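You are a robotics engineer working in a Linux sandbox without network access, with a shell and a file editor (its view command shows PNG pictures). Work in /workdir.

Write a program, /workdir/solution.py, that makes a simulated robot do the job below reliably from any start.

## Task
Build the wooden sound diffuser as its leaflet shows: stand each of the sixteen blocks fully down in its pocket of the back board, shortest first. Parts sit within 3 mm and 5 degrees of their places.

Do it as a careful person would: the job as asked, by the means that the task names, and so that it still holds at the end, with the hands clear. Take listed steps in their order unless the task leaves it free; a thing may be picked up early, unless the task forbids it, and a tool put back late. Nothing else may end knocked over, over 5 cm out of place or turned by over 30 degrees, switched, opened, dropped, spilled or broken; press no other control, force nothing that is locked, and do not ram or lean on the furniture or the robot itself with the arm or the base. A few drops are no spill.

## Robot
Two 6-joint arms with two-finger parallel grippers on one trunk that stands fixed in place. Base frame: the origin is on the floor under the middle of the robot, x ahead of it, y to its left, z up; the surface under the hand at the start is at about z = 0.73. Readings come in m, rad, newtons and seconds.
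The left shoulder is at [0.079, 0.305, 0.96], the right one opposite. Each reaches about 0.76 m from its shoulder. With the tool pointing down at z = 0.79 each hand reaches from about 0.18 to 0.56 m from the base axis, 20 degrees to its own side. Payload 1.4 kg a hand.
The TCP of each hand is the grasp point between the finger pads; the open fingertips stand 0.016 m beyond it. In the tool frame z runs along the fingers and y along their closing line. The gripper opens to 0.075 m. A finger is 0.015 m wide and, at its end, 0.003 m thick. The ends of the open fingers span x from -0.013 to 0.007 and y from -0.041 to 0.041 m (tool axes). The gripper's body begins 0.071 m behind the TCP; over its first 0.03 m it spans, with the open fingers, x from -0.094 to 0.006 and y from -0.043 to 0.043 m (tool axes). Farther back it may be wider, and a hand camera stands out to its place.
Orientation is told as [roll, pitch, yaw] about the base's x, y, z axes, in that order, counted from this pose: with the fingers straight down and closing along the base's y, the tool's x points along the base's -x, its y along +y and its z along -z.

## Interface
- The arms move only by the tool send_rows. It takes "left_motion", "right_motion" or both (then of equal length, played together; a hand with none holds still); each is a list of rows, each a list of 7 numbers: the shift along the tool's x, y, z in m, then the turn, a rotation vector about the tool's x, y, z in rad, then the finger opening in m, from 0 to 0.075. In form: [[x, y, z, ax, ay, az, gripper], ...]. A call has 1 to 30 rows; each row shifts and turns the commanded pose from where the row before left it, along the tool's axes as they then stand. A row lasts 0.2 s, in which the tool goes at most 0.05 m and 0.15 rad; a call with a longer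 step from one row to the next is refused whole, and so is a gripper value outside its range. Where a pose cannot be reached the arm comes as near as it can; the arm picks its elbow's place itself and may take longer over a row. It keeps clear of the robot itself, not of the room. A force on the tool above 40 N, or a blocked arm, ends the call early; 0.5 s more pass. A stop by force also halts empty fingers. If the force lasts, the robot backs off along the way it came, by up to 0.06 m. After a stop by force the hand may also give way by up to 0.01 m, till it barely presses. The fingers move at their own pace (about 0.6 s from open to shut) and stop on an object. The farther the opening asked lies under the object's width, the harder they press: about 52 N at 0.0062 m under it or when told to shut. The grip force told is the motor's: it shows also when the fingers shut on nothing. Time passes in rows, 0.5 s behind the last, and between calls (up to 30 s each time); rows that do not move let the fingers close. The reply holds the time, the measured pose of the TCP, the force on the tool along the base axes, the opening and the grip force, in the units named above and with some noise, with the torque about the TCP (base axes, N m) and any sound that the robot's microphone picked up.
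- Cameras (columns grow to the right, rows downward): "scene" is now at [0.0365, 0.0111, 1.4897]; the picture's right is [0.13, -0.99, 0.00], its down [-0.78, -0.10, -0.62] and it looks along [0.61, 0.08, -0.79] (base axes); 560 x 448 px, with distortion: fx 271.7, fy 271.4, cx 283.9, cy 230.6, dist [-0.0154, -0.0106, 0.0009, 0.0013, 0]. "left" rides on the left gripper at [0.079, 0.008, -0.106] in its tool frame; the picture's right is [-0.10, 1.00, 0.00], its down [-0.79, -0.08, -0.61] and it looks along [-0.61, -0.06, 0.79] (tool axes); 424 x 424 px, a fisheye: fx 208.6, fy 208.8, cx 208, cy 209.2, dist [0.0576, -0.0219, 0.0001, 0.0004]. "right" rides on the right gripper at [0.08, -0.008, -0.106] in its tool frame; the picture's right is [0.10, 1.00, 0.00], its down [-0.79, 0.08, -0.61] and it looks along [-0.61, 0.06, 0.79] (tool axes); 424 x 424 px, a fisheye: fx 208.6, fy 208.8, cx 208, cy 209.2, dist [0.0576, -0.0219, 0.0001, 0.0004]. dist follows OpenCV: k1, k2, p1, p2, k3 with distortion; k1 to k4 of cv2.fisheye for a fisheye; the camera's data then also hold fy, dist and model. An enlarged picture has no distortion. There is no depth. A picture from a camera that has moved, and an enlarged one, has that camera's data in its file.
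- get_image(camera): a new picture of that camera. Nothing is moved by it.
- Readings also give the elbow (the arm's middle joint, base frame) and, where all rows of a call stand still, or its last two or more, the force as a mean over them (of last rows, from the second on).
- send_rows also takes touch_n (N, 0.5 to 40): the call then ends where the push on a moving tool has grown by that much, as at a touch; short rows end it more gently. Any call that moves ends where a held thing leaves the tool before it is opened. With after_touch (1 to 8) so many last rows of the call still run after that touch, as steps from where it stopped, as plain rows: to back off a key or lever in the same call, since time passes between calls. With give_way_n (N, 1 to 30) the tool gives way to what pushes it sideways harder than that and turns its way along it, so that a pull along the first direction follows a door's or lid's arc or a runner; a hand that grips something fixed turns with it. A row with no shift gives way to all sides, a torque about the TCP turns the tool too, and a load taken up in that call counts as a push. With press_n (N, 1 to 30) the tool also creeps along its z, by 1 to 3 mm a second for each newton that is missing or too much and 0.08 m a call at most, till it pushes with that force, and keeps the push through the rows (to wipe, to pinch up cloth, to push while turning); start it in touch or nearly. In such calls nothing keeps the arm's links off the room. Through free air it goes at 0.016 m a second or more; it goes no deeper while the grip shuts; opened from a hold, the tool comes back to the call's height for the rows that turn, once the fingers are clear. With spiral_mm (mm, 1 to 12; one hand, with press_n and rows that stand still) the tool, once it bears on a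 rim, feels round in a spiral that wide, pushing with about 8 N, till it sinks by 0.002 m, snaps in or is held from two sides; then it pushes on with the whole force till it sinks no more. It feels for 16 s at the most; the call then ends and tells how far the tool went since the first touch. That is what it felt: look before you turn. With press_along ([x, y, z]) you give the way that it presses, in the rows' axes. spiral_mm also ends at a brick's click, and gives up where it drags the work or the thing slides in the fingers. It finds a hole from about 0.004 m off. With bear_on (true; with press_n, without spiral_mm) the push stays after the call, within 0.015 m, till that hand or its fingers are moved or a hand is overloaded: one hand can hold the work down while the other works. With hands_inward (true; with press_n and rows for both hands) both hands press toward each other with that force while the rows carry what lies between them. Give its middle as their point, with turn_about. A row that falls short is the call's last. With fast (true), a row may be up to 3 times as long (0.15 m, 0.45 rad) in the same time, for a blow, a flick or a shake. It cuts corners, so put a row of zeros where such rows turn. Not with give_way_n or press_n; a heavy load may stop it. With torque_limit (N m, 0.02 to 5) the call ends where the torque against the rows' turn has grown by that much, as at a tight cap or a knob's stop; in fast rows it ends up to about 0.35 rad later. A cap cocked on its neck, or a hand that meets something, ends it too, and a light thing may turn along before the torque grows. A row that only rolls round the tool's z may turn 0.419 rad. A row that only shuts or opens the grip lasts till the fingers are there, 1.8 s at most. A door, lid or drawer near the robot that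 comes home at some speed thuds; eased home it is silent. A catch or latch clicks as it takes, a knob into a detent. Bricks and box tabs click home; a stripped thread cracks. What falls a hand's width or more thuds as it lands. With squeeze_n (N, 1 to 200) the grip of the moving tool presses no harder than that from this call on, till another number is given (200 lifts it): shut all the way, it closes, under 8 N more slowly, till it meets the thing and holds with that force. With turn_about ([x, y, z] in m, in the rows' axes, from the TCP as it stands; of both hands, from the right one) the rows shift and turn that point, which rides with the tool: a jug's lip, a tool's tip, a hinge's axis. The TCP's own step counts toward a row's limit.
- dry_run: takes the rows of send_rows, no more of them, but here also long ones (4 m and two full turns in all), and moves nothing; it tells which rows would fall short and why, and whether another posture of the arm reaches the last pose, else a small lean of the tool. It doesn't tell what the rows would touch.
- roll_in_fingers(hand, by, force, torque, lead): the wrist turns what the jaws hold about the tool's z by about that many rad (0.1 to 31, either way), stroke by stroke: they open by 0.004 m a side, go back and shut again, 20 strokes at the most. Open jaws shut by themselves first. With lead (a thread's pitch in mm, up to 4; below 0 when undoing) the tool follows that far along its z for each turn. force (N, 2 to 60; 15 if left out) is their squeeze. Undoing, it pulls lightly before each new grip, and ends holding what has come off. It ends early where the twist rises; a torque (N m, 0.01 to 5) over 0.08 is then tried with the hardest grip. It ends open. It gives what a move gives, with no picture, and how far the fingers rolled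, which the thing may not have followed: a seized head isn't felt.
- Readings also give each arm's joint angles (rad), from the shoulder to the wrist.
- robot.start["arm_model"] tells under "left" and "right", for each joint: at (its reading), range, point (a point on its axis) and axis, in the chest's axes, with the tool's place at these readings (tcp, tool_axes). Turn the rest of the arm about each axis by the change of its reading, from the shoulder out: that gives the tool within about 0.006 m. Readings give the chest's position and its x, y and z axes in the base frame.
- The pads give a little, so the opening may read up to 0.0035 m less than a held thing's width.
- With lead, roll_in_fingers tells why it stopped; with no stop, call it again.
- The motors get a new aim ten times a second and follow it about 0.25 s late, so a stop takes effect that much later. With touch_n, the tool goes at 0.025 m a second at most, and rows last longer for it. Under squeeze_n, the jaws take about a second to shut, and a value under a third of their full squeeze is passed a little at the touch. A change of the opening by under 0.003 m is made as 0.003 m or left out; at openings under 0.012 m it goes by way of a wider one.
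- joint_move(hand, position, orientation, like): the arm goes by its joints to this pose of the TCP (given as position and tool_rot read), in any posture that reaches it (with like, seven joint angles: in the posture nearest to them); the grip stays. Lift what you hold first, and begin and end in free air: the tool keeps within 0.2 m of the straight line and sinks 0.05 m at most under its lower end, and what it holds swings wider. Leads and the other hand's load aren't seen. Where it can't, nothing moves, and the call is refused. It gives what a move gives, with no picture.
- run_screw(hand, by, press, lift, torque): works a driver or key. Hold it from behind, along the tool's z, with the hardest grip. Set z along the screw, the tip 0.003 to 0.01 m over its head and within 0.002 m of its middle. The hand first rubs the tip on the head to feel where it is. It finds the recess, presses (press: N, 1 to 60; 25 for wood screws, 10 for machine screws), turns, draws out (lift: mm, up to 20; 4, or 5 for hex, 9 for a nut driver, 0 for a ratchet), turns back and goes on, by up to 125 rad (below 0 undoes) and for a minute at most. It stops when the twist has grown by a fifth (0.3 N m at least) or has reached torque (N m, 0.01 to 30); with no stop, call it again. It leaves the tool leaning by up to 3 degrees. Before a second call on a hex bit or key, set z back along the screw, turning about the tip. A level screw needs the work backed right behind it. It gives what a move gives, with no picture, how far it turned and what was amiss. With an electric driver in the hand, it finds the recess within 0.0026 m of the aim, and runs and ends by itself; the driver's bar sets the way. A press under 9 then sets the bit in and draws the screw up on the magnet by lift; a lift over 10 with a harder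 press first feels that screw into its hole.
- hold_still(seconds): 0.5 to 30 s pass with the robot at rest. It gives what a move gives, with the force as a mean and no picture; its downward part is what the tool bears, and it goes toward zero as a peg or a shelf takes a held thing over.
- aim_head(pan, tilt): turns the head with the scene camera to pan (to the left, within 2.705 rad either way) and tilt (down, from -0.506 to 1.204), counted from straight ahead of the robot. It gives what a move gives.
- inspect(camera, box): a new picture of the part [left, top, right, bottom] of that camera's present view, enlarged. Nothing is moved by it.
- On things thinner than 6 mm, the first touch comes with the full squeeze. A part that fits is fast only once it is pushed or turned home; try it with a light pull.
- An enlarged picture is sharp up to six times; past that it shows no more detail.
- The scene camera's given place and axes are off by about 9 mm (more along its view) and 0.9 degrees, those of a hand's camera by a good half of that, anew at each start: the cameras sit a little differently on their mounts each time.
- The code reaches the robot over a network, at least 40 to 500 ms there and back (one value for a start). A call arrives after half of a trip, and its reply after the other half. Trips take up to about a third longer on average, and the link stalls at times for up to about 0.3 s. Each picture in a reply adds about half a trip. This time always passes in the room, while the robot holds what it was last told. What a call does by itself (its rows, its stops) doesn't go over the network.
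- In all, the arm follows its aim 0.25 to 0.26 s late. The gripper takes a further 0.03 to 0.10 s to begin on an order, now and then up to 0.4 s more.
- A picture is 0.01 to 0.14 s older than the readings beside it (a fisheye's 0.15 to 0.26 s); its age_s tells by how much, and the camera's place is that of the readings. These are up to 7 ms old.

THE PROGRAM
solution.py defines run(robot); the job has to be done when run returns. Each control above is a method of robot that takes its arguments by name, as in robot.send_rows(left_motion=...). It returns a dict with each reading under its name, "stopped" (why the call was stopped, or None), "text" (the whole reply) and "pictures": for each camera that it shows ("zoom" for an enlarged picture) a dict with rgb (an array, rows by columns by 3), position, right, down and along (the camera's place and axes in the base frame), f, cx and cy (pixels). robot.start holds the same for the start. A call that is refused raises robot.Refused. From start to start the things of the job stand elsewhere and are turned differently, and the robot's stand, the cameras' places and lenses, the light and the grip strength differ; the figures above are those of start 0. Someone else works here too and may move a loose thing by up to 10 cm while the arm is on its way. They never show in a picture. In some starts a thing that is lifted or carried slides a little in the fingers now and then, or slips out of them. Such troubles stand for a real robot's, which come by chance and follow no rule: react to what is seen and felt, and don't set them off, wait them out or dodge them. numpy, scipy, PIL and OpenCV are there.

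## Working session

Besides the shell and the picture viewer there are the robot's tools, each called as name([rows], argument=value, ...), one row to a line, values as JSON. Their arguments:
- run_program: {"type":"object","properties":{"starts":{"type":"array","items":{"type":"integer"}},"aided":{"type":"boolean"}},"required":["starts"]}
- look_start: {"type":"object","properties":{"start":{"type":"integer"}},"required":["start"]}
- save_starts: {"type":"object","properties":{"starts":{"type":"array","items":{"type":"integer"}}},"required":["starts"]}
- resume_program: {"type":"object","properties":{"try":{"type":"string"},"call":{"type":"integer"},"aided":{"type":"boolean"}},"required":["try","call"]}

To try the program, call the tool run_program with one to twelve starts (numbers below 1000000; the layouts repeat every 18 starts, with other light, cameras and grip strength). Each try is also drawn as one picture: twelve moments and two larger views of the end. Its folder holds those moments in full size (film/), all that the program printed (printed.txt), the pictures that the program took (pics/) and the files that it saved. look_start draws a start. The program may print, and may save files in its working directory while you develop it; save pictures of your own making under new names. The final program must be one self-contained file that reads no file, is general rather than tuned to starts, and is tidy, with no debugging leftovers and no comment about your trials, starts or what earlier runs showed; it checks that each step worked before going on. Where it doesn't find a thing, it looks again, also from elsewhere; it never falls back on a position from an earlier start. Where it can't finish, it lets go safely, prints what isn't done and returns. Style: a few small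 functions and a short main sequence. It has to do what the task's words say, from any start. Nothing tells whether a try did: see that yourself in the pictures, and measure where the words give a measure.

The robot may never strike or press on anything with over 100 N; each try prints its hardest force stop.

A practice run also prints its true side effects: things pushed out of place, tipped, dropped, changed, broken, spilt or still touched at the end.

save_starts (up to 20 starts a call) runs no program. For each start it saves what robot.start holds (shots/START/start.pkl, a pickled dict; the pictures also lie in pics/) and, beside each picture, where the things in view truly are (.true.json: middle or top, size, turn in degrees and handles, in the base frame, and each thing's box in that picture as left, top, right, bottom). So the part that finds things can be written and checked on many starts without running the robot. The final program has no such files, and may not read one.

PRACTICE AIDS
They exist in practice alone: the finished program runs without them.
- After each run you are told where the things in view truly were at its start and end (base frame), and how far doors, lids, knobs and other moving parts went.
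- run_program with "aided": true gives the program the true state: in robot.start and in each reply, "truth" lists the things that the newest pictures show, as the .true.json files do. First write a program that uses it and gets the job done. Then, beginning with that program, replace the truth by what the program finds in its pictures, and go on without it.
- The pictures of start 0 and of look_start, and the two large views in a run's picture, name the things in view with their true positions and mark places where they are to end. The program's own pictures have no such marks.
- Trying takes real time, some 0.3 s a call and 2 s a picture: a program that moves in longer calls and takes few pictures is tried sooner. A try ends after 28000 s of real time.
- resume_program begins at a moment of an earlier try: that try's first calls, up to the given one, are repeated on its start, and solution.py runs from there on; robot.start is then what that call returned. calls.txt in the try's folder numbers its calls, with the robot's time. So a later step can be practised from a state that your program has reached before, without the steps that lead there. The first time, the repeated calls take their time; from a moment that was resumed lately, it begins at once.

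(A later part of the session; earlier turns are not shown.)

```bash
cd /workdir; cat src/e_arm.py src/f_plan.py
```

```text
# ---------------------------------------------------------------- the arms

LINKS = np.array([(0, 0, 0), (0.02, 0, 0), (0, 0, 0.264), (0.245, 0, 0.06), (0, 0, -0.074), (0, 0, 0)])
AXES = np.eye(3)[[2, 1, 1, 1, 0, 2]]
TOOL = frame((-0.044, 0, -0.1663)) @ DOWN
LIMITS = np.array([(-1.7, -1.53, -0.95, -3.1, -1.53, -2.05), (1.7, 2.05, 1.48, -0.035, 1.53, 2.05)])
FRICTION = np.array((0.008, 0.017, 0.014, 0.010, 0.009, 0.010))
WRIST_LEAD = np.array((0, 0, 0, 0.55, 0.55, 0.55))
APPROACH, SHOULDER = np.array((0, 0, 0, -1, 1, 1)), np.eye(6)[1]
FINGER = np.array([(0.016, -0.009, 0.003), (0.002, -0.018, 0.005), (-0.016, -0.033, 0.010),
                   (-0.030, -0.053, 0.018), (-0.045, -0.080, 0.032), (-0.070, -0.097, 0.036)])  # z, back, thickness
FINGER_LINES = np.array([[(6, 0, 15.5), (-4.5, 0, 15.5)], [(-4.5, 0, 15.5), (-16, 0, 3.5)],
                         [(-16, 0, 3.5), (-23, 0, -6)], [(7, 6.3, -7), (7, 2.6, 13.5)],
                         [(7, 11, -21), (7, 6.3, -7)]]) / 1000
PALM = Box(frame((-0.044, 0, -0.085)), np.array((0.052, 0.045, 0.025)))


class Mishap(Exception):
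    """A step has not worked; the table has to be looked at anew."""


def raised(poses, rise):
    return frame(np.multiply.outer(rise, (0, 0, 1))) @ poses


def pointing(point, yaw, lean):
    """A tool pose that points down, leaning forward by so many degrees."""
    return frame(point, (0, 0, np.radians(yaw))) @ frame(turn=(0, -np.radians(lean), 0)) @ DOWN


def hand_points(gap):
    """Points all over the fingers, the palm and the camera, in the tool's frame."""
    z = np.r_[np.arange(0.016, -0.03, -0.005), np.arange(-0.034, -0.071, -0.009)]
    back, thick = (np.interp(-z, -FINGER[:, 0], FINGER[:, i]) for i in (1, 2))
    fingers = [np.c_[0.0075 + share * (back - 0.0075), side * (gap / 2 + face * thick), z]
               for side, face, share in grid((-1, 1), (0, 1), np.linspace(0, 1, 5))]
    palm = apply(PALM.pose, grid(np.linspace(-1, 1, 6), np.linspace(-1, 1, 5), (-1, 1)) * PALM.half)
    camera = grid(np.linspace(0.072, 0.106, 3), np.linspace(-0.024, 0.024, 4), (-0.109, -0.141))
    stalk = grid((0.02, 0.037, 0.055), (-0.015, 0.015), [-0.12])
    return np.concatenate([*fingers, palm, camera, stalk])


def hand_boxes(pose, gap):
    """Boxes that hold the fingers and the palm: what hides the table from the hand's camera."""
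    boxes = [Box(frame(((back + 0.008) / 2, side * (gap + thick) / 2, (front + z) / 2)),
                 np.array((0.008 - back, thick + 0.001, front - z)) / 2)
             for (front, _, _), (z, back, thick) in zip(FINGER, FINGER[1:]) for side in (-1, 1)]
    return [Box(pose @ box.pose, box.half) for box in boxes + [PALM]]


def zoom(robot, camera, pose, target, size):
    """An enlarged picture, so many pixels to each side of a point."""
    lens = robot.start["pictures"][camera]
    x, y, z = apply(inv(pose), np.array(target))
    spread = 1 / z if camera == "scene" else np.arctan2(np.hypot(x, y), z) / np.hypot(x, y)
    full = np.array(lens["rgb"].shape[1::-1])
    half = size * full / full[0]
    middle = np.clip((lens["cx"], lens["cy"]) + lens["f"] * spread * np.array((x, y)), half, full - half)
    reply = robot.inspect(camera=camera, box=[int(edge) for edge in np.r_[middle - half, middle + half]])
    keep(camera, reply)  #DBG
    return View(reply["pictures"]["zoom"])


class Arm:
    """One arm. Its joints' offsets are learnt from pictures and their friction from readings."""

    def __init__(self, robot, name):
        self.robot, self.name, self.side = robot, name, 1 if name == "left" else -1
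        self.root = np.array((0.06, 0.3 * self.side, 0.96))
        self.home = pointing((0.27, 0.45, 1.0), 20, 0) if name == "left" else pointing((0.25, -0.52, 1.0), -30, 0)
        self.errors, self.doubt = np.zeros(9), np.diag(np.r_[[0.025] * 6, [0.015] * 3] ** 2)
        self.bias, self.friction = np.zeros(6), FRICTION
        self.read(robot.start)
        self.aims, self.opening, self.held = self.angles, self.gap, None
        self.mount = inv(self.pose) @ View(robot.start["pictures"][name]).pose

    def forward(self, angles):
        pose = frame(self.root)
        for i in range(6):
            pose = pose @ frame(LINKS[i], np.multiply.outer(angles[..., i], AXES[i]))
        return pose @ TOOL

    def inverse(self, poses):
        wrist = poses @ inv(TOOL)
        x, y, z = np.moveaxis(wrist[..., :3, 3] - self.root, -1, 0)
        swing = np.arctan2(y, x)
        turn = yawed(-swing) @ wrist
        pitch = np.arctan2(turn[..., 0, 2], turn[..., 2, 2])
        out, up = np.hypot(x, y) - 0.02 + 0.074 * np.sin(pitch), z + 0.074 * np.cos(pitch)
        upper, fore = norm(LINKS[2]), norm(LINKS[3])
        bend = np.arccos(np.clip((out ** 2 + up ** 2 - upper ** 2 - fore ** 2) / (2 * upper * fore), -1, 1))
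        shoulder = np.arctan2(out, up) - np.arctan2(fore * np.sin(bend), upper + fore * np.cos(bend))
        elbow = bend - np.arctan2(LINKS[3, 0], LINKS[3, 2])
        return np.stack([swing, shoulder, elbow, pitch - shoulder - elbow,
                         -np.arcsin(turn[..., 1, 2].clip(-1, 1)), np.arctan2(turn[..., 1, 0], turn[..., 1, 1])], -1)

    def pose_at(self, angles):
        """Where the tool truly is at these readings."""
        return frame(self.errors[6:]) @ self.forward(angles + self.errors[:6])

    def angles_for(self, poses):
        return self.inverse(frame(-self.errors[6:]) @ poses) - self.errors[:6]

    @property
    def pose(self):
        return self.pose_at(self.angles)

    def rates(self, point):
        """How a point that rides with the tool shifts and turns as each joint turns."""
        moves = self.pose_at(self.angles + 1e-5 * np.eye(6)) @ inv(self.pose)
        return np.array([np.r_[apply(move, point) - point, twist(move)[3:]] for move in moves]).T / 1e-5

    def learn(self, pose):
        """Takes in where a picture has shown the tool to be."""
        self.doubt += np.diag(np.r_[[0.004] * 6, [0.0005] * 3] ** 2)
        for _ in range(2):
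            rates = np.c_[self.rates(self.pose[:3, 3]), np.eye(6, 3)]
            miss = np.r_[(pose - self.pose)[:3, 3], twist(pose @ inv(self.pose))[3:]]
            noise = np.diag(np.repeat((1e-4, 5e-4), 3) ** 2)
            gain = self.doubt @ rates.T @ inv(rates @ self.doubt @ rates.T + noise)
            self.errors += gain @ miss
        self.doubt -= gain @ rates @ self.doubt

    def read(self, reply):
        turn = Rotation.from_euler("xyz", reply[self.name + "_tool_rot"]).as_rotvec()
        self.angles = self.inverse(frame(reply[self.name + "_position"], turn) @ DOWN)
        self.gap = reply[self.name + "_finger_gap"]
        _T[0], self.reply = reply["time"], reply  #DBG

    def rows(self, aims):
        """Rows that take the commanded pose through these joint angles."""
        rows, start = [], self.forward(self.aims)
        for goal in self.forward(np.array(aims)):
            step = twist(inv(start) @ goal)
            for left in range(int(max(norm(step[:3]) / 0.049, norm(step[3:]) / 0.148)) + 1, 0, -1):
                step = twist(inv(start) @ goal) / left
                start = start @ frame(step[:3], step[3:])
                rows.append([*map(float, step), float(self.opening)])
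        return rows

    def send(self, aims):
        rows, self.aims = self.rows(aims), aims[-1]
        dropped = spill(self, rows)  #DBG
        for first in range(0, len(rows), 30):
            reply = self.robot.send_rows(**{self.name + "_motion": rows[first:first + 30]})
            self.read(reply)
            if "short" in reply["text"]: dbg("SHORT", reply["text"][-200:])  #DBG
            if reply["stopped"]:
                self.reset()
                raise Mishap(reply["stopped"])
        if dropped: raise Mishap("test drop")  #DBG

    def reset(self):
        """Makes the commanded pose known again after a call that ended early."""
        self.aims, pose = self.angles, self.forward(self.angles)
        turn = Rotation.from_matrix((pose @ DOWN)[:3, :3]).as_euler("xyz")
        self.read(self.robot.joint_move(hand=self.name, position=pose[:3, 3].tolist(), orientation=turn.tolist()))

    def drive(self, path, rest):
        """Goes through joint angles, a row for each, leading each joint by what its friction holds it back."""
        moves = np.diff([self.angles, *path], axis=0)
        senses = np.sign(moves) * (abs(moves) > 1e-4)
        aims = path + self.bias + self.friction * senses + WRIST_LEAD * np.r_[moves[1:], np.zeros((1, 6))]
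        self.send([*aims] + [aims[-1]] * rest)
        if VERBOSE: dbg("drive", self.name, len(aims), "err mm", (self.pose - self.pose_at(path[-1]))[:3, 3] * 1e3, "mrad", (self.angles - path[-1]) * 1e3, "sense", senses[-1], "lag", (aims[-1] - self.angles) * 1e3)  #DBG
        return senses[-1], path[-1] - self.angles

    def follow(self, corners, speed, rest=2):
        """Goes through these joint angles at an even speed."""
        corners = np.array([self.angles, *corners])
        poses = self.forward(corners)
        steps = np.array([twist(step) for step in inv(poses[:-1]) @ poses[1:]])
        way = np.r_[0, np.cumsum(np.maximum(norm(steps[:, :3], axis=1), 0.3 * norm(steps[:, 3:], axis=1)) + 1e-9)]
        marks = np.r_[min(way[-1] / 9, 0.001), np.linspace(0, way[-1], int(way[-1] / (0.2 * speed)) + 2)[1:]]
        senses, miss = self.drive(np.array([np.interp(marks, way, joint) for joint in corners.T]).T, rest)
        if rest and abs(miss).max() < 0.025:
            lesson = 0.2 * miss.clip(-0.006, 0.006) * abs(senses)
            self.bias += lesson
            self.friction = np.clip(self.friction + senses * lesson, FRICTION / 2, FRICTION * 1.7)

    def reach(self, poses):
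        return np.clip(self.angles_for(poses), LIMITS[0] + 0.02, LIMITS[1] - 0.02)

    def slide(self, pose, speed, rest=2):
        """Goes to a pose along a straight line."""
        start, shares = self.pose, np.linspace(0, 1, 7)[1:, None]
        step = twist(inv(start) @ pose) * shares
        self.follow(self.reach(start @ frame(step[:, :3], step[:, 3:])), speed, rest)

    def trim(self, miss, within):
        """Clears a miss in x, y and yaw by the wrist alone. Joints stick, so each try backs off and comes again."""
        for attempt in range(4):
            error, point = miss()
            if VERBOSE: dbg("trim miss", error * 1e3)  #DBG
            if norm(error * (1, 1, 0.03)) < within:
                break
            turns = np.linalg.solve(self.rates(point)[[0, 1, 5], 3:], error).clip(-0.08, 0.08)
            wrist = self.aims if attempt else self.angles + self.bias + self.friction * APPROACH
            aims = np.r_[self.aims[:3], wrist[3:] + turns]
            self.send([aims - APPROACH * (2 * FRICTION + 0.013)] * 3 + [aims] * 4)
        dbg("trim", attempt, miss()[0] * 1e3)  #DBG

    def grip(self, opening):
        self.opening = opening
        self.drive([self.angles], 4)

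    def boxes(self, held=True):
        """The hand and what it holds."""
        load = [Box(self.pose @ self.held.pose, self.held.half + 0.002)] if self.held and held else []
        return hand_boxes(self.pose, self.gap) + load

    def picture(self, target, size):
        view = zoom(self.robot, self.name, self.pose @ self.mount, target, size)
        view.pose = self.pose @ self.mount
        return view


# ---------------------------------------------------------------- planning

Move = namedtuple("Move", "cost arm block grasp goal pocket")
TURNS = frame(turn=Rotation.create_group("O").as_rotvec())
SAME_STANCE = TURNS[abs(TURNS[:, 2, 2]) > 0.9]
LEANS = np.radians([-35, -25, -15, -5, 3, 10, 15, 20, 25, 30, 35, 40, 45, 50, 55])
HANDS = [hand_points(WIDTH + 2 * margin) for margin in MARGINS]


def grasps(block):
    """Tool poses at which the fingers hold a block by its top, in its own frame, and a cost for each."""
    poses, costs = [], []
    for turn in TURNS[np.argsort(-(block.pose @ TURNS)[:, 2, 2])[:4]]:
        half = abs(turn[:3, :3].T) @ block.half
        for lean, depth in grid(LEANS, (0.014, 0.024) if abs(2 * half[1] - WIDTH) < 0.001 else ()):
            pad = half[2] - depth + 0.008 * (np.cos(lean) + abs(np.sin(lean)))
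            poses.append(turn @ frame((0, 0, pad), (0, -lean, 0)) @ DOWN @ frame((0, 0, -0.008)))
            costs.append(3 * (lean - 0.2) ** 2 + 0.004 / depth)
    return np.array(poses), np.array(costs)


def spare(angles):
    """How far the joints are from their limits."""
    return np.minimum(angles - LIMITS[0], LIMITS[1] - angles).min(-1)


def shortfall(points, heights):
    """How far each set of points would have to rise to lie above a height map."""
    return (heights[cell_of(points)] - points[..., 2]).max(-1)


def body_shortfall(arm, angles):
    """The same for the hand and the robot's own plate and shoulder."""
    points = apply(arm.forward(angles), HANDS[2])
    plate = points[..., 0] < ROBOT_PLATE.pose[0, 3] + ROBOT_PLATE.half[0] + 0.004
    shoulder = norm(points[..., :2] - arm.root[:2], axis=-1) < 0.045
    return (np.where(shoulder, 1.0, plate * (ROBOT_PLATE.pose[2, 3] + ROBOT_PLATE.half[2])) - points[..., 2]).max(-1)


def room(poses, terrain):
    """The widest margin that the hand keeps from everything, with its fingers opened by as much."""
    margins, free = np.zeros(len(poses)), np.arange(len(poses))
    for margin, hand, heights in zip(MARGINS, HANDS, terrain):
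        free = free[shortfall(apply(poses[free], hand), heights) < -0.002 - margin / 8]
        margins[free] = margin
    return margins


def effort(arm, poses, terrain):
    """A cost for coming down to each pose; endless where the arm can't."""
    angles = arm.angles_for(poses)
    slack = np.minimum(spare(angles), spare(arm.angles_for(raised(poses, 0.07))))
    costs = np.full(len(poses), np.inf)
    able = np.nonzero((slack > 0.04) & (poses[:, 2, 2] < -0.5))[0]
    if len(able):
        margins = room(poses[able], terrain) * (body_shortfall(arm, angles[able]) < 0)
        costs[able] = np.where(margins > 0, (0.008 / (margins + 1e-9)) ** 2 + 0.03 / slack[able], np.inf)
    return costs


def moves(arms, block, goals, terrain, pockets=None):
    """For each goal the easiest way to bring the block there with one grip."""
    best = [Move(np.inf, None, block, None, goal, None) for goal in goals]
    holds, base = grasps(block)
    for arm in arms:
        taking = base + effort(arm, block.pose @ holds, terrain)
        able = np.argsort(taking)[:min(np.isfinite(taking).sum(), 40)]
        for i, goal in enumerate(goals if len(able) else ()):
            ends = goal @ SAME_STANCE
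            costs = effort(arm, (ends[:, None] @ holds[able]).reshape(-1, 4, 4), terrain).reshape(8, -1) + taking[able]
            end, hold = np.unravel_index(costs.argmin(), costs.shape)
            if costs.min() < best[i].cost:
                best[i] = Move(costs.min(), arm, block, holds[able[hold]], ends[end], pockets[i] if pockets else None)
    return best
```

```bash
cd /workdir; cat src/g_look.py src/h_act.py; cat dev/z_ex5.py; cat dev/dbg.py dev/build.py
```

```text
# ---------------------------------------------------------------- getting about and looking

def travel(arm, world, goal, rise=0.0):
    """Lifts the hand, crosses above everything and stops over the goal, by so much at least."""
    heights, points = world.terrain()[-1], hand_points(arm.opening)
    if arm.held:
        points = np.r_[points, apply(arm.held.pose, np.r_[CORNERS, BLOCK_PIECES[:, 0]] * arm.held.half)]
    lifts, shares = np.arange(0, 0.25, 0.015), np.linspace(0, 1, 25)[:, None]
    ups, downs = arm.reach(raised(arm.pose, lifts)), arm.reach(raised(goal, lifts + rise))
    for up, down in sorted(itertools.product(range(len(lifts)), repeat=2), key=lambda pair: norm(pair)):
        way = ups[up] + shares * (downs[down] - ups[up])
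        if shortfall(apply(arm.forward(way[[0, -1]] + arm.errors[:6]), points) + arm.errors[6:], heights).max() < -0.015 \
                and shortfall(apply(arm.pose_at(way), points), heights).max() < -0.015 \
                and body_shortfall(arm, way[1:-1]).max() < -0.01:
            break
    else:
        raise Mishap("there is no free way for the hand")
    dbg("travel", arm.name, "lifts", lifts[up], lifts[down] + rise)  #DBG
    if up:
        arm.follow(ups[1:up + 1], 0.06, 0)
    arm.follow(way, 0.2)


def park(arms, world):
    for arm in arms:
        if norm((arm.pose - arm.home)[:3, 3]) > 0.08:
            travel(arm, world, arm.home)


def look(arm, world, target, size, spread=0.015, hiding=()):
    """A picture from the hand, set right by what is known to be in it. The arm learns from it where it is."""
    view, before = arm.picture(target, size), arm.pose
    score = view.register(*world.landmarks(view, [*arm.boxes(), *hiding]), target, spread)
    dbg("look", arm.name, "score %.2f" % score, "fix", deg(twist(inv(before) @ view.pose @ inv(arm.mount))).round(1))  #DBG
    show(view, world, arm)  #DBG
    if score < 0.4:
        raise Mishap("the hand's camera does not show what was expected")
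    arm.learn(view.pose @ inv(arm.mount))
    return view


def calibrate(arm, world):
    """Finds from a look at the board where the fingers are in the hand's camera and where the hand truly is."""
    middle = world.board[:3, 3]
    for yaw, lean, rise in ((40, 15, 0.17), (25, 20, 0.19), (55, 10, 0.18)):
        travel(arm, world, pointing(middle + (0.02, 0, rise), -yaw * arm.side, lean))
        view = arm.picture(apply(arm.pose, np.array((0, 0, 0.06))), 125)
        lines, shifts = pieces(FINGER_LINES + (0, arm.gap / 2, 0), 4), np.arange(-0.02, 0.021, 0.002)
        fingers, score = view.locate(np.r_[lines, lines * (1, -1, 1)], arm.pose @ frame(grid(shifts, shifts, shifts)),
                                     np.repeat((0.006, 0.001), 3), 0.003)
        board = find_board(view, middle[:2], 0.06, np.linspace(-0.1, 0.1, 5) + twist(world.board)[5])
        dbg("calibrate", arm.name, score, deg(twist(inv(arm.pose) @ fingers)), board is not None and deg(twist(inv(world.board) @ board)))  #DBG
        if score > 0.7 and board is not None:
            arm.mount = inv(fingers) @ view.pose
            arm.learn(world.board @ inv(board) @ fingers)
            look(arm, world, middle, 125)
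            return park([arm], world)
    raise Mishap(f"the {arm.name} hand's camera does not find the board")


def scene(robot, world, offset, size):
    view = zoom(robot, "scene", world.eye, world.board[:3, 3] + offset, size)
    view.pose = world.eye
    return view


def discover(robot, pan, tilt):
    """Finds the board, the leaflet and its pattern, the blocks and what else stands near, with the head's camera."""
    robot.aim_head(pan=pan, tilt=tilt)
    whole = View(robot.get_image(camera="scene")["pictures"]["scene"])
    view = zoom(robot, "scene", whole.pose, (0.43, -0.03, RIM), 130)
    board = find_board(view, (0.42, -0.02), 0.2, np.radians(np.arange(-44, 45, 4)))
    if board is not None:
        view = zoom(robot, "scene", view.pose, board[:3, 3], 55)
        board = find_board(view, board[:2, 3], 0.01, [twist(board)[5]])
    if board is None:
        raise Mishap("the board is not to be seen")
    board, eye = label_in_front(view, board), view.pose[:3, 3]
    level = frame(eye + (board[:3, 3] - eye) * (RIM - eye[2]) / (board[2, 3] - eye[2])) @ yawed(twist(board)[5])
    dbg("board", deg(twist(board)), deg(twist(level)))  #DBG
    world = World(level, None, level @ inv(board) @ view.pose)
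    view = scene(robot, world, (0.3, 0, 0.1), 90)
    world.leaflet = find_leaflet(view, level)
    if world.leaflet is None:
        raise Mishap("the leaflet is not to be seen")
    for offset, size in CLOSE_LOOKS:
        world.update(scene(robot, world, offset, size))
    world.pattern = read_map(view, world.leaflet, world.blocks())
    if world.pattern is None:
        raise Mishap("the leaflet cannot be read")
    view = scene(robot, world, *WIDE_LOOK)
    world.update(view)
    world.ground = clutter_heights(view, world)
    return world


WIDE_LOOK = ((0.03, -0.04, 0.02), 150)
CLOSE_LOOKS = (((0.03, 0.12, 0.015), 105), ((0.03, -0.17, 0.015), 105))


# ---------------------------------------------------------------- taking and placing

SLIPS = grid(np.arange(-12, 13), [0], np.arange(-9, 22), [0], np.arange(-240, 241, 30), [0]) / 1000


def offset(pose, goal):
    """How far a pose is from a goal in x, y and yaw, and the point at which that holds."""
    return np.r_[(goal - pose)[:2, 3], twist(goal @ inv(pose))[5]], pose[:3, 3]


def follow_block(arm, world, block, size):
    """Looks at a loose block from above and gives it as it stands now."""
    view = look(arm, world, block.pose[:3, 3], size)
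    world.update(view, arm.boxes())
    for other in world.loose:
        if other.kind == block.kind and norm((other.pose - block.pose)[:3, 3]) < 0.008:
            return other
    raise Mishap("the block is no longer where it was")


def measure_held(arm, world, doubt):
    """Finds in the hand's picture how the block sits between the fingers, and whether it has slid."""
    if abs(arm.gap - WIDTH) > 0.003:
        arm.held = None
        raise Mishap("the block is not between the fingers")
    view = arm.picture(apply(arm.pose, np.array((0, 0, 0.02))), 78)
    block = arm.held._replace(pose=arm.pose @ arm.held.pose)
    edges = apply(arm.held.pose, outline(view, block, world.boxes() + arm.boxes(False)))
    slack = np.array((doubt, 0.0001, doubt, 0.001, 3 * doubt, 0.002))
    kept = view.locate(edges, arm.pose[None], slack, 4 * doubt)
    slid = view.locate(edges, arm.pose @ frame(SLIPS[:, :3], SLIPS[:, 3:]), slack + (0.001, 0, 0.001, 0, 0.01, 0), 0.001)
    pose = slid[0] if slid[1] > kept[1] + 0.3 else kept[0]
    dbg("held kept %.2f" % kept[1], deg(twist(inv(arm.pose) @ kept[0])).round(1), "slid %.2f" % slid[1], deg(twist(inv(arm.pose) @ slid[0]))[::2].round(1), "SLID" * int(pose is slid[0]))  #DBG
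    show(view, world, arm, [apply(pose, edges)])  #DBG
    arm.held = arm.held._replace(pose=inv(arm.pose) @ pose @ arm.held.pose)


def pick(arm, world, block, grasp):
    """Takes a block by its top and lifts it a little."""
    travel(arm, world, block.pose @ grasp)
    block = follow_block(arm, world, block, 120)
    margin = room((block.pose @ grasp)[None], world.terrain(block))[0]
    if not margin:
        raise Mishap("there is no room for the fingers")
    arm.opening = WIDTH + 2 * margin + 0.002
    arm.slide(raised(block.pose @ grasp, 0.035), 0.05)
    block = follow_block(arm, world, block, 100)
    goal = block.pose @ grasp
    arm.trim(lambda: offset(arm.pose, goal), 0.0004 + margin / 8)
    arm.slide(goal, 0.03)
    dbg("margin", margin, "at grasp", deg(twist(inv(goal) @ arm.pose)).round(1))  #DBG
    if norm((arm.pose - goal)[:3, 3]) > 0.009:
        raise Mishap("the fingers do not get down beside the block")
    arm.grip(0.0)
    if abs(arm.gap - WIDTH) > 0.003:
        raise Mishap("the fingers do not hold the block")
    world.loose = [other for other in world.loose if other is not block]
    miss = twist(inv(arm.pose) @ goal) * (1, 0, 1, 0, 1, 0)
    arm.held = block._replace(pose=frame(miss[:3], miss[3:]) @ inv(grasp))
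    arm.slide(raised(arm.pose, 0.04), 0.04)
    measure_held(arm, world, 0.0007)


def let_go(arm, margin):
    """Opens the fingers by so much to each side and draws them off upward."""
    arm.held = None
    arm.grip(WIDTH + 2 * margin)
    arm.slide(raised(arm.pose, 0.04), 0.03)


def land(arm, world, foot, mouth):
    """Lines the block's foot up with a pocket's mouth, lowers it by the shoulder alone and pushes it down."""
    def swing(rise):
        point = (arm.pose @ foot)[:3, 3]
        return SHOULDER * (rise + mouth[2, 3] - point[2]) / arm.rates(point)[2, 1]

    arm.slide(arm.pose_at(arm.angles_for(mouth @ inv(foot)) + swing(0.006) - swing(0)), 0.03)
    look(arm, world, mouth[:3, 3], 100, 0.006)
    arm.trim(lambda: offset(arm.pose_at(arm.angles + swing(-0.0007)) @ foot, mouth), 0.0004)
    hover = deg(twist(inv(mouth) @ arm.pose @ foot))  #DBG
    arm.send([arm.aims + share * swing(-0.005) for share in (0.3, 0.5, 0.7, 0.9, 1, 1)])
    landed = deg(twist(inv(mouth) @ arm.pose @ foot))  #DBG
    arm.drive(arm.reach(raised(arm.pose, np.linspace(-0.002, -0.018, 6))), 2)
    dbg("hover", hover.round(1), "landed", landed[:3].round(1), "pushed", deg(twist(inv(mouth) @ arm.pose @ foot)).round(1))  #DBG
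    return (mouth - arm.pose @ foot)[2, 3]


def insert(arm, world, goal):
    """Brings the held block down into its pocket. Where it meets the rim, that tells its true depth in the hand."""
    to_foot = inv(goal) @ frame(goal[:3, 3] - (0, 0, HEIGHTS[arm.held.kind] / 2))
    mouth = raised(goal @ to_foot, POCKET_DEPTH)
    travel(arm, world, raised(goal @ inv(arm.held.pose), POCKET_DEPTH), 0.025)
    for attempt in range(8):
        look(arm, world, mouth[:3, 3], 110)
        measure_held(arm, world, 0.0002)
        if (arm.pose @ arm.held.pose @ to_foot)[2, 3] > RIM + 0.04:
            arm.slide(raised(goal @ inv(arm.held.pose), POCKET_DEPTH + max(0.02, (arm.pose @ arm.held.pose @ to_foot)[2, 3] - RIM - 0.01)), 0.02)
        sunk = land(arm, world, arm.held.pose @ to_foot, mouth)
        dbg("ATTEMPT", attempt, "sunk %.1f" % (sunk * 1e3))  #DBG
        if sunk > 0.008:
            return
        ray = apply(arm.held.pose, to_foot[:3, 3]) - arm.mount[:3, 3]
        arm.held = arm.held._replace(pose=frame(ray * np.clip(sunk - 0.001, -0.004, 0.003) / (arm.pose[2, :3] @ ray)) @ arm.held.pose)
        arm.slide(raised(arm.pose, sunk + 0.025), 0.03)
    raise Mishap("the block does not go into its pocket")


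def check_seat(arm, world, pocket, kind):
    """Looks whether the block that was let go stands fully down in its pocket."""
    seat = world.seat(pocket, kind)
    view = look(arm, world, seat.pose[:3, 3], 110, hiding=grown([seat], 0.003))
    block, score, _ = refit(view, seat, world.boxes()[1:] + arm.boxes() + [Box(raised(world.slab.pose, -0.0005), world.slab.half)], (0.001, 0.001, 0.002, 0.01, 0.01, 0.02))
    dbg("seat %.2f" % score, deg(twist(inv(seat.pose) @ block.pose)).round(1))  #DBG
    if score < 0.4 or norm((block.pose - seat.pose)[:3, 3]) > 0.005:
        raise Mishap("the block does not stand in its pocket")
    world.seated[pocket] = seat


def run(robot):
    arms = [Arm(robot, name) for name in ("left", "right")]
    for arm in arms:
        arm.follow(arm.reach(arm.home)[None], 0.15)
    world = discover(robot, 0.0, 1.0)
    for arm in arms:
        calibrate(arm, world)
    fails = 0
    while len(world.seated) < 16 and fails < 5:
        world.update(scene(robot, world, *WIDE_LOOK))
        if len(world.blocks()) < 16:
            for l in CLOSE_LOOKS: world.update(scene(robot, world, *l))
        k = min(world.pattern[p] for p in range(16) if p not in world.seated)
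        bl = [b for b in world.loose if b.kind == k]; pk = [p for p in range(16) if world.pattern[p] == k and p not in world.seated]
        if not bl: break
        m = min((m for b in bl for m in moves(arms, b, [world.seat(p, k).pose for p in pk], world.terrain(b), pk)), key=lambda m: m.cost)
        if m.arm is None: break
        dbg("MOVE", NAMES[k], m.arm.name, m.pocket, "%.1f" % m.cost, m.block.pose[:2, 3], "lean %.0f" % np.degrees(np.arcsin(-(m.goal @ m.grasp)[2, 0])))
        try:
            pick(m.arm, world, m.block, m.grasp)
            insert(m.arm, world, m.goal)
            let_go(m.arm, 0.005)
            check_seat(m.arm, world, m.pocket, k)
        except Mishap as e:
            dbg("MISHAP", e); fails += 1
            if m.arm.held: break
            m.arm.grip(0.07)
        park(arms, world)
    print("seated", len(world.seated))
import pickle, time
np.set_printoptions(precision=2, suppress=True, linewidth=220)
VERBOSE = False
_LOG, _N, _T, _LAST = open("dbg.txt", "w"), [0], [0.0], {}


def dbg(*a):
    print("%.0f p%d" % (_T[0], _N[0]), *a, file=_LOG, flush=True)


def deg(t):
    return np.r_[t[:3] * 1e3, np.degrees(t[3:])]


def keep(camera, reply):
    _N[0] += 1
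    _LAST.update(reply=reply, truth=reply.get("truth"))


def show(v, world, arm=None, extra=()):
    im = np.ascontiguousarray((255 * (v.rgb / 255.) ** 0.7).astype(np.uint8))
    items = [(world.landmarks(v, arm.boxes() if arm else [])[0], (0, 255, 0))] + [(e, (255, 0, 255)) for e in extra]
    for P, col in items:
        for a, b in v.pixels(P):
            cv2.line(im, tuple(int(x) for x in a * 16), tuple(int(x) for x in b * 16), col, 1, cv2.LINE_AA, 4)
    cv2.imwrite("v%03d.jpg" % _N[0], im[..., ::-1])


def state(tag, world, arms, **more):
    pickle.dump(dict(world={k: v for k, v in vars(world).items()}, arms=[{k: v for k, v in vars(a).items() if k != "robot"} for a in arms], **more), open("st_%s.pkl" % tag, "wb"))


_RNG = np.random.default_rng()


def spill(arm, rows):
    if getattr(arm, "drop", False) and len(rows) > 5 and arm.held:
        arm.drop, arm.opening = False, 0.047
        for row in rows[int(_RNG.uniform(0.15, 1.0) * (len(rows) - 1)):]:
            row[6] = 0.047
        return True

import sys,glob
final='final' in sys.argv
extra=[a for a in sys.argv[1:] if a.endswith('.py')]
files=sorted(glob.glob('/workdir/src/[a-y]_*.py'))+(extra or sorted(glob.glob('/workdir/src/z_*.py')))
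text=''.join(open(f).read() for f in files)
if final: text=''.join(l for l in text.splitlines(True) if not l.rstrip().endswith('#DBG'))
else: text=text.replace('NAMES = (',open('/workdir/dev/dbg.py').read()+'\nNAMES = (',1)
compile(text,'solution.py','exec'); open('/workdir/solution.py','w').write(text); print(len(text.splitlines()),'lines')
```

```bash
cd /workdir; cat dev/h.py; cat dev/z_ex6.py; cat dev/lg; cat dev/m.py; cat dev/c1.py
```

```text
import sys,glob,pickle,time,numpy as np,cv2
np.set_printoptions(precision=3,suppress=True,linewidth=200)
exec(''.join(open(f).read() for f in sorted(glob.glob('/workdir/src/[a-y]_*.py'))))
def load(s): return pickle.load(open(glob.glob(f'/workdir/runs/00[89]_start{s}/log.pkl')[0],'rb'))
def truth(s):
    import json
    T=json.load(open(f'/workdir/shots/{s}/pics/000_scene.true.json'))['things']+[t for l in load(s) for t in (l[3] or [])]
    out={}
    for t in T: out[tuple(t['centre'])]=(NAMES.index(t['name'].split()[0]),frame(t['centre'],(0,0,np.radians(t['yaw']))))
    return list(out.values())
def draw(v,items,sc=2):
    im=np.ascontiguousarray(cv2.resize((255*(v.rgb/255.)**0.7).astype(np.uint8),None,fx=sc,fy=sc,interpolation=cv2.INTER_CUBIC))
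    for P,col in items:
        for a,b in (v.pixels(P)+0.5)*sc-0.5: cv2.line(im,tuple(int(x) for x in a*16),tuple(int(x) for x in b*16),col,1,cv2.LINE_AA,4)
    return im[...,::-1]
def sheet(name,ims,cols):
    ims=list(ims); ims+=[ims[0]*0]*(-len(ims)%cols)
    cv2.imwrite(f'/workdir/dev/{name}.png',np.vstack([np.hstack(ims[i:i+cols]) for i in range(0,len(ims),cols)]))
def deg(t): return np.r_[t[:3]*1e3,np.degrees(t[3:])]
def dbg(*a): pass
_T=[0]
class Fake:
    def __init__(s,n): s.start=pickle.load(open(f'/workdir/shots/{n}/start.pkl','rb'))
def true_world(s):
    TC=pickle.load(open('/workdir/dev/truecam.pkl','rb')); g,leaf=pickle.load(open('/workdir/dev/grounds.pkl','rb'))[s]
    W=World(TC[s][1],Box(*leaf)); W.ground=g; W.loose=[make_block(k,M) for k,M in truth(s)]; W.pattern=['POTD'.index(c) for c in 'DOTPPTDOTPODODPT']
    return W,[Arm(Fake(s),n) for n in ('left','right')]
def lean_of(P): return np.degrees(np.arcsin(np.clip(-P[2,0],-1,1)))
def pics(run):
    import json
    out=[None]
    for f in sorted(glob.glob(f'/workdir/runs/{run}/pics/*zoom.json'),key=lambda f:int(f.split('/')[-1].split('_')[0])):
        d=json.load(open(f)); d['rgb']=cv2.imread(f[:-4]+'png')[...,::-1]; out.append(d)
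    return out
def mount_of(p,name,s=0):
    A=Arm(Fake(s),name); v=View(p); v.pose=A.mount.copy(); sp=np.arange(-.02,.021,.002); L=pieces(FINGER_LINES+(0,.0375,0),4)
    pose,score=v.locate(np.r_[L,L*(1,-1,1)],frame(grid(sp,sp,sp)),np.repeat((.006,.001),3),.003)
    return inv(pose)@A.mount


def raw(v):
    return dict(pose=v.pose.copy(), n=_N[0])


def run(robot):
    arms = [Arm(robot, name) for name in ("left", "right")]
    for arm in arms:
        arm.follow(arm.reach(arm.home)[None], 0.15)
    world = discover(robot, 0.0, 1.0)
    for arm in arms:
        calibrate(arm, world)
    fails, samples, gone, clean = 0, [], set(), world.ground.copy()
    while fails < 4:
        before = scene(robot, world, *WIDE_LOOK); rb = raw(before); world.update(before); old = list(_LAST["truth"])
        free = [p for p in range(16) if p not in world.seated and p not in gone]
        m = None
        for k in range(4):
            bl = [b for b in world.loose if b.kind == k]; pk = [p for p in free if world.pattern[p] == k]
            if bl and pk:
                m = min((m for b in bl for m in moves(arms, b, [world.seat(p, k).pose for p in pk], world.terrain(b), pk)), key=lambda m: m.cost)
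                if m.cost < 4: break
                m = None
        if m is None: break
        dbg("MOVE", NAMES[k], m.arm.name, m.pocket, "%.1f" % m.cost, m.block.pose[:2, 3])
        try:
            pick(m.arm, world, m.block, m.grasp)
            m.arm.drop = _RNG.random() < 0.4
            insert(m.arm, world, m.goal)
            let_go(m.arm, 0.005)
            check_seat(m.arm, world, m.pocket, k)
            park(arms, world)
        except Mishap as e:
            dbg("MISHAP", e); fails += "test" not in str(e)
            m.arm.held = None; m.arm.drop = False
            m.arm.grip(0.07)
            m.arm.slide(raised(m.arm.pose, max(0.9 - m.arm.pose[2, 3], 0.01)), 0.05)
            park(arms, world)
            S = dict(before=rb, loose=[tuple(b) for b in world.loose], seated={p: tuple(b) for p, b in world.seated.items()}, board=world.board, leaflet=tuple(world.leaflet), scene=[], strays=[], pattern=world.pattern)
            for l in (WIDE_LOOK, *CLOSE_LOOKS):
                S["scene"].append(raw(scene(robot, world, *l)))
                if l is WIDE_LOOK: new = list(_LAST["truth"])
            S["truth"] = new
            strays = [t for t in new if "block" in t["name"] and min(norm(np.array(t["centre"]) - o["centre"]) for o in old) > 0.004]
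            for t in strays:
                c = np.array(t["centre"]); dbg("STRAY", t)
                if t["tilt"] > 3 or t["foot_top_z"][0] > 0.735:
                    stamp(world.ground, Box(frame(c), np.array((0.04, 0.04, t["foot_top_z"][1] - c[2]))))
            for t in strays:
                c = np.array(t["centre"]); arm = arms[int(c[1] < world.board[1, 3])]
                z = raw(scene(robot, world, c - world.board[:3, 3], 48)); hand = None
                try:
                    away = c[:2] - arm.root[:2]
                    travel(arm, world, pointing((c[0], c[1], 0.87), np.degrees(np.arctan2(away[1], away[0])), 15 if norm(away) > 0.25 else 0))
                    hand = dict(raw(look(arm, world, c, 120)), tool=arm.pose, gap=arm.gap)
                except Mishap as e:
                    dbg("MISHAP", e)
                park(arms, world)
                S["strays"].append((t, z, hand))
            samples.append(S); pickle.dump(samples, open("samples.pkl", "wb"))
    print("seated", len(world.seated), "samples", len(samples))
#!/bin/bash
# lg RUN [grep -v pattern]
grep -v "${2:-XXXX}" /workdir/runs/$1/dbg.txt | sed 's/  */ /g; s/\[ /[/g; s/ \]/]/g' | cut -c1-230
import sys,cv2,numpy as np
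d=sys.argv[1]; cols=int(sys.argv[2]); sc=float(sys.argv[3])
ims=[]
for n in sys.argv[4:]:
    im=cv2.imread(f'/workdir/runs/{d}/'+(f'v{int(n):03d}.jpg' if n.isdigit() else n)); im=cv2.resize(im,(int(424*sc),int(424*sc)),interpolation=cv2.INTER_CUBIC if sc>1 else cv2.INTER_AREA); cv2.putText(im,n,(5,18),0,.6,(255,255,0),2); ims.append(im)
ims+=[ims[0]*0]*(-len(ims)%cols)
cv2.imwrite('/workdir/dev/z.png',np.vstack([np.hstack(ims[i:i+cols]) for i in range(0,len(ims),cols)]))
from h import *
for s in range(18):
    W,arms=true_world(s); out=[]; t0=time.time()
    for k in range(4):
        while True:
            bl=[b for b in W.loose if b.kind==k]; pk=[p for p in range(16) if W.pattern[p]==k and p not in W.seated]
            if not bl: break
            M=[moves(arms,b,[W.seat(p,k).pose for p in pk],W.terrain(b),pk) for b in bl]
            C=np.minimum([[m.cost for m in r] for r in M],99)
            m=min((M[i][j] for i,j in zip(*linear_sum_assignment(C))),key=lambda m:m.cost)
            if m.arm is None:
                b=m.block; H,c=grasps(b); e=min((c+effort(a,b.pose@H,W.terrain(b))).min() for a in arms)
                out.append('%s[X%.2f,%.2f pick %.1f]'%('POTD'[k],*b.pose[:2,3],e)); p=pk[0]
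            else:
                T=W.terrain(m.block); p=m.pocket
                out.append('%s%s%d:%d/%d'%('POTD'[k],m.arm.name[0],round(lean_of(m.goal@m.grasp)),*(room(np.array([m.block.pose@m.grasp,m.goal@m.grasp]),T)*1e3)))
            W.loose=[b for b in W.loose if b is not m.block]; W.seated[p]=W.seat(p,k)
    print(s,' '.join(out),'%.0fs'%(time.time()-t0))
```

```bash
cd /workdir; grep -E "MOVE|MISHAP|seat |ATTEMPT|stray|STRAY" runs/017_start8/dbg.txt | cut -c1-170 | head -80; ls runs/017_start8 | grep -v '^v' 
```

```text
39 p11 MOVE pale left 9 0.9 [0.35 0.13]
67 p14 MISHAP test drop
76 p17 STRAY {'name': 'pale diffuser block', 'centre': [0.4, -0.022, 0.772], 'size': [0.04, 0.04, 0.03], 'yaw': -8.0, 'tilt': 34, 'foot_top_z': [0.743, 0.8]}
88 p20 MOVE pale right 3 1.0 [ 0.6  -0.26]
133 p26 ATTEMPT 0 sunk 14.6
138 p27 seat 0.00 [-1.7  0.3  1.3  0.5 -0.1  0.1]
138 p27 MISHAP the block does not stand in its pocket
148 p30 STRAY {'name': 'pale diffuser block', 'centre': [0.487, -0.114, 0.76], 'size': [0.04, 0.04, 0.03], 'yaw': -90.0, 'tilt': 0, 'foot_top_z': [0.745, 0.775]}
160 p33 MOVE pale left 4 2.0 [0.45 0.23]
181 p36 MISHAP test drop
188 p39 STRAY {'name': 'pale diffuser block', 'centre': [0.382, 0.192, 0.75], 'size': [0.04, 0.04, 0.03], 'yaw': 3.0, 'tilt': 90, 'foot_top_z': [0.73, 0.77]}
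198 p42 MOVE orange right 1 0.8 [ 0.35 -0.19]
243 p48 ATTEMPT 0 sunk 13.8
248 p49 seat 0.76 [ 0.9 -0.3 -1.3 -1.3 -0.7 -1.4]
255 p50 MOVE orange right 7 1.2 [ 0.62 -0.12]
280 p53 MISHAP test drop
289 p56 STRAY {'name': 'orange diffuser block', 'centre': [0.462, -0.182, 0.75], 'size': [0.04, 0.04, 0.05], 'yaw': -99.0, 'tilt': 90, 'foot_top_z': [0.73, 0.77]}
289 p56 STRAY {'name': 'dark diffuser block', 'centre': [0.507, -0.273, 0.775], 'size': [0.04, 0.04, 0.09], 'yaw': -151.0, 'tilt': 0, 'foot_top_z': [0.73, 0.82]}
309 p61 MOVE orange right 7 1.3 [ 0.59 -0.04]
355 p67 ATTEMPT 0 sunk 12.4
360 p68 seat 0.00 [-0.1 -0.2  0.5  1.8  0.2  0.1]
360 p68 MISHAP the block does not stand in its pocket
370 p71 STRAY {'name': 'orange diffuser block', 'centre': [0.442, -0.114, 0.77], 'size': [0.04, 0.04, 0.05], 'yaw': 90.0, 'tilt': 0, 'foot_top_z': [0.745, 0.795]}
381 p74 MOVE teal right 5 0.8 [ 0.32 -0.35]
404 p77 MISHAP test drop
413 p80 STRAY {'name': 'teal diffuser block', 'centre': [0.359, -0.235, 0.75], 'size': [0.04, 0.04, 0.07], 'yaw': -149.0, 'tilt': 90, 'foot_top_z': [0.73, 0.77]}
422 p83 MOVE teal right 5 0.8 [ 0.33 -0.28]
446 p86 MISHAP test drop
455 p89 STRAY {'name': 'teal diffuser block', 'centre': [0.615, -0.277, 0.02], 'size': [0.04, 0.04, 0.07], 'yaw': 67.0, 'tilt': 90, 'foot_top_z': [0.0, 0.04]}
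467 p92 MOVE teal left 8 1.7 [0.68 0.24]
517 p98 ATTEMPT 0 sunk 0.8
537 p101 ATTEMPT 1 sunk 1.5
551 p104 ATTEMPT 2 sunk 0.5
571 p107 ATTEMPT 3 sunk 0.4
584 p110 ATTEMPT 4 sunk 0.4
598 p113 ATTEMPT 5 sunk 11.8
603 p114 seat 0.88 [ 0.2 -1.2 -0.6 -1.  -0.3  1. ]
608 p115 MOVE dark left 13 0.8 [0.43 0.17]
632 p118 MISHAP test drop
639 p121 STRAY {'name': 'pale diffuser block', 'centre': [0.371, 0.251, 0.75], 'size': [0.04, 0.04, 0.03], 'yaw': 79.0, 'tilt': 90, 'foot_top_z': [0.73, 0.77]}
639 p121 STRAY {'name': 'dark diffuser block', 'centre': [0.42, 0.208, 0.75], 'size': [0.04, 0.04, 0.09], 'yaw': 84.0, 'tilt': 90, 'foot_top_z': [0.73, 0.77]}
656 p126 MOVE dark left 13 0.8 [0.36 0.22]
681 p129 MISHAP test drop
690 p132 STRAY {'name': 'pale diffuser block', 'centre': [0.281, -0.267, 0.02], 'size': [0.04, 0.04, 0.03], 'yaw': -99.0, 'tilt': 90, 'foot_top_z': [0.0, 0.04]}
690 p132 STRAY {'name': 'dark diffuser block', 'centre': [0.308, 0.207, 0.75], 'size': [0.04, 0.04, 0.09], 'yaw': 173.0, 'tilt': 90, 'foot_top_z': [0.73, 0.77]}
706 p137 MOVE dark right 11 0.8 [ 0.53 -0.26]
714 p138 MISHAP the block is no longer where it was
724 p142 MOVE dark right 11 0.8 [ 0.53 -0.26]
732 p143 MISHAP the block is no longer where it was
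calls.txt
dbg.txt
film
film.png
pics
printed.txt
samples.pkl
solution.py
```

```bash
cd /workdir; python dev/m.py 017_start8 3 1.2 27 68 49 138 143 114; grep -E "seat 0.[0-5]" runs/017_*/dbg.txt | cut -c1-150; grep -E "MISHAP" runs/017_*/dbg.txt | grep -v "test drop"; grep -E "ATTEMPT" runs/017_*/dbg.txt | awk '{print $4}' | sort | uniq -c
```

```text
runs/017_start8/dbg.txt:138 p27 seat 0.00 [-1.7  0.3  1.3  0.5 -0.1  0.1]
runs/017_start8/dbg.txt:360 p68 seat 0.00 [-0.1 -0.2  0.5  1.8  0.2  0.1]
runs/017_start12/dbg.txt:351 p71 MISHAP stopped in row 7 (right hand): the held thing left the tool; the commanded pose is now the measured one
runs/017_start12/dbg.txt:749 p154 MISHAP the fingers do not get down beside the block
runs/017_start12/dbg.txt:770 p160 MISHAP the fingers do not get down beside the block
runs/017_start12/dbg.txt:792 p166 MISHAP the fingers do not get down beside the block
runs/017_start5/dbg.txt:42 p13 MISHAP the block is no longer where it was
runs/017_start5/dbg.txt:909 p179 MISHAP the block does not go into its pocket
runs/017_start5/dbg.txt:1036 p212 MISHAP there is no free way for the hand
runs/017_start5/dbg.txt:1039 p214 MISHAP the block is no longer where it was
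runs/017_start5/dbg.txt:1049 p219 MISHAP the block is no longer where it was
runs/017_start6/dbg.txt:666 p115 MISHAP the block is no longer where it was
runs/017_start6/dbg.txt:698 p121 MISHAP the fingers do not hold the block
runs/017_start6/dbg.txt:721 p127 MISHAP the block is no longer where it was
runs/017_start8/dbg.txt:138 p27 MISHAP the block does not stand in its pocket
runs/017_start8/dbg.txt:360 p68 MISHAP the block does not stand in its pocket
runs/017_start8/dbg.txt:714 p138 MISHAP the block is no longer where it was
runs/017_start8/dbg.txt:732 p143 MISHAP the block is no longer where it was
     30 0
     10 1
      6 2
      3 3
      3 4
      3 5
      1 6
      1 7
```

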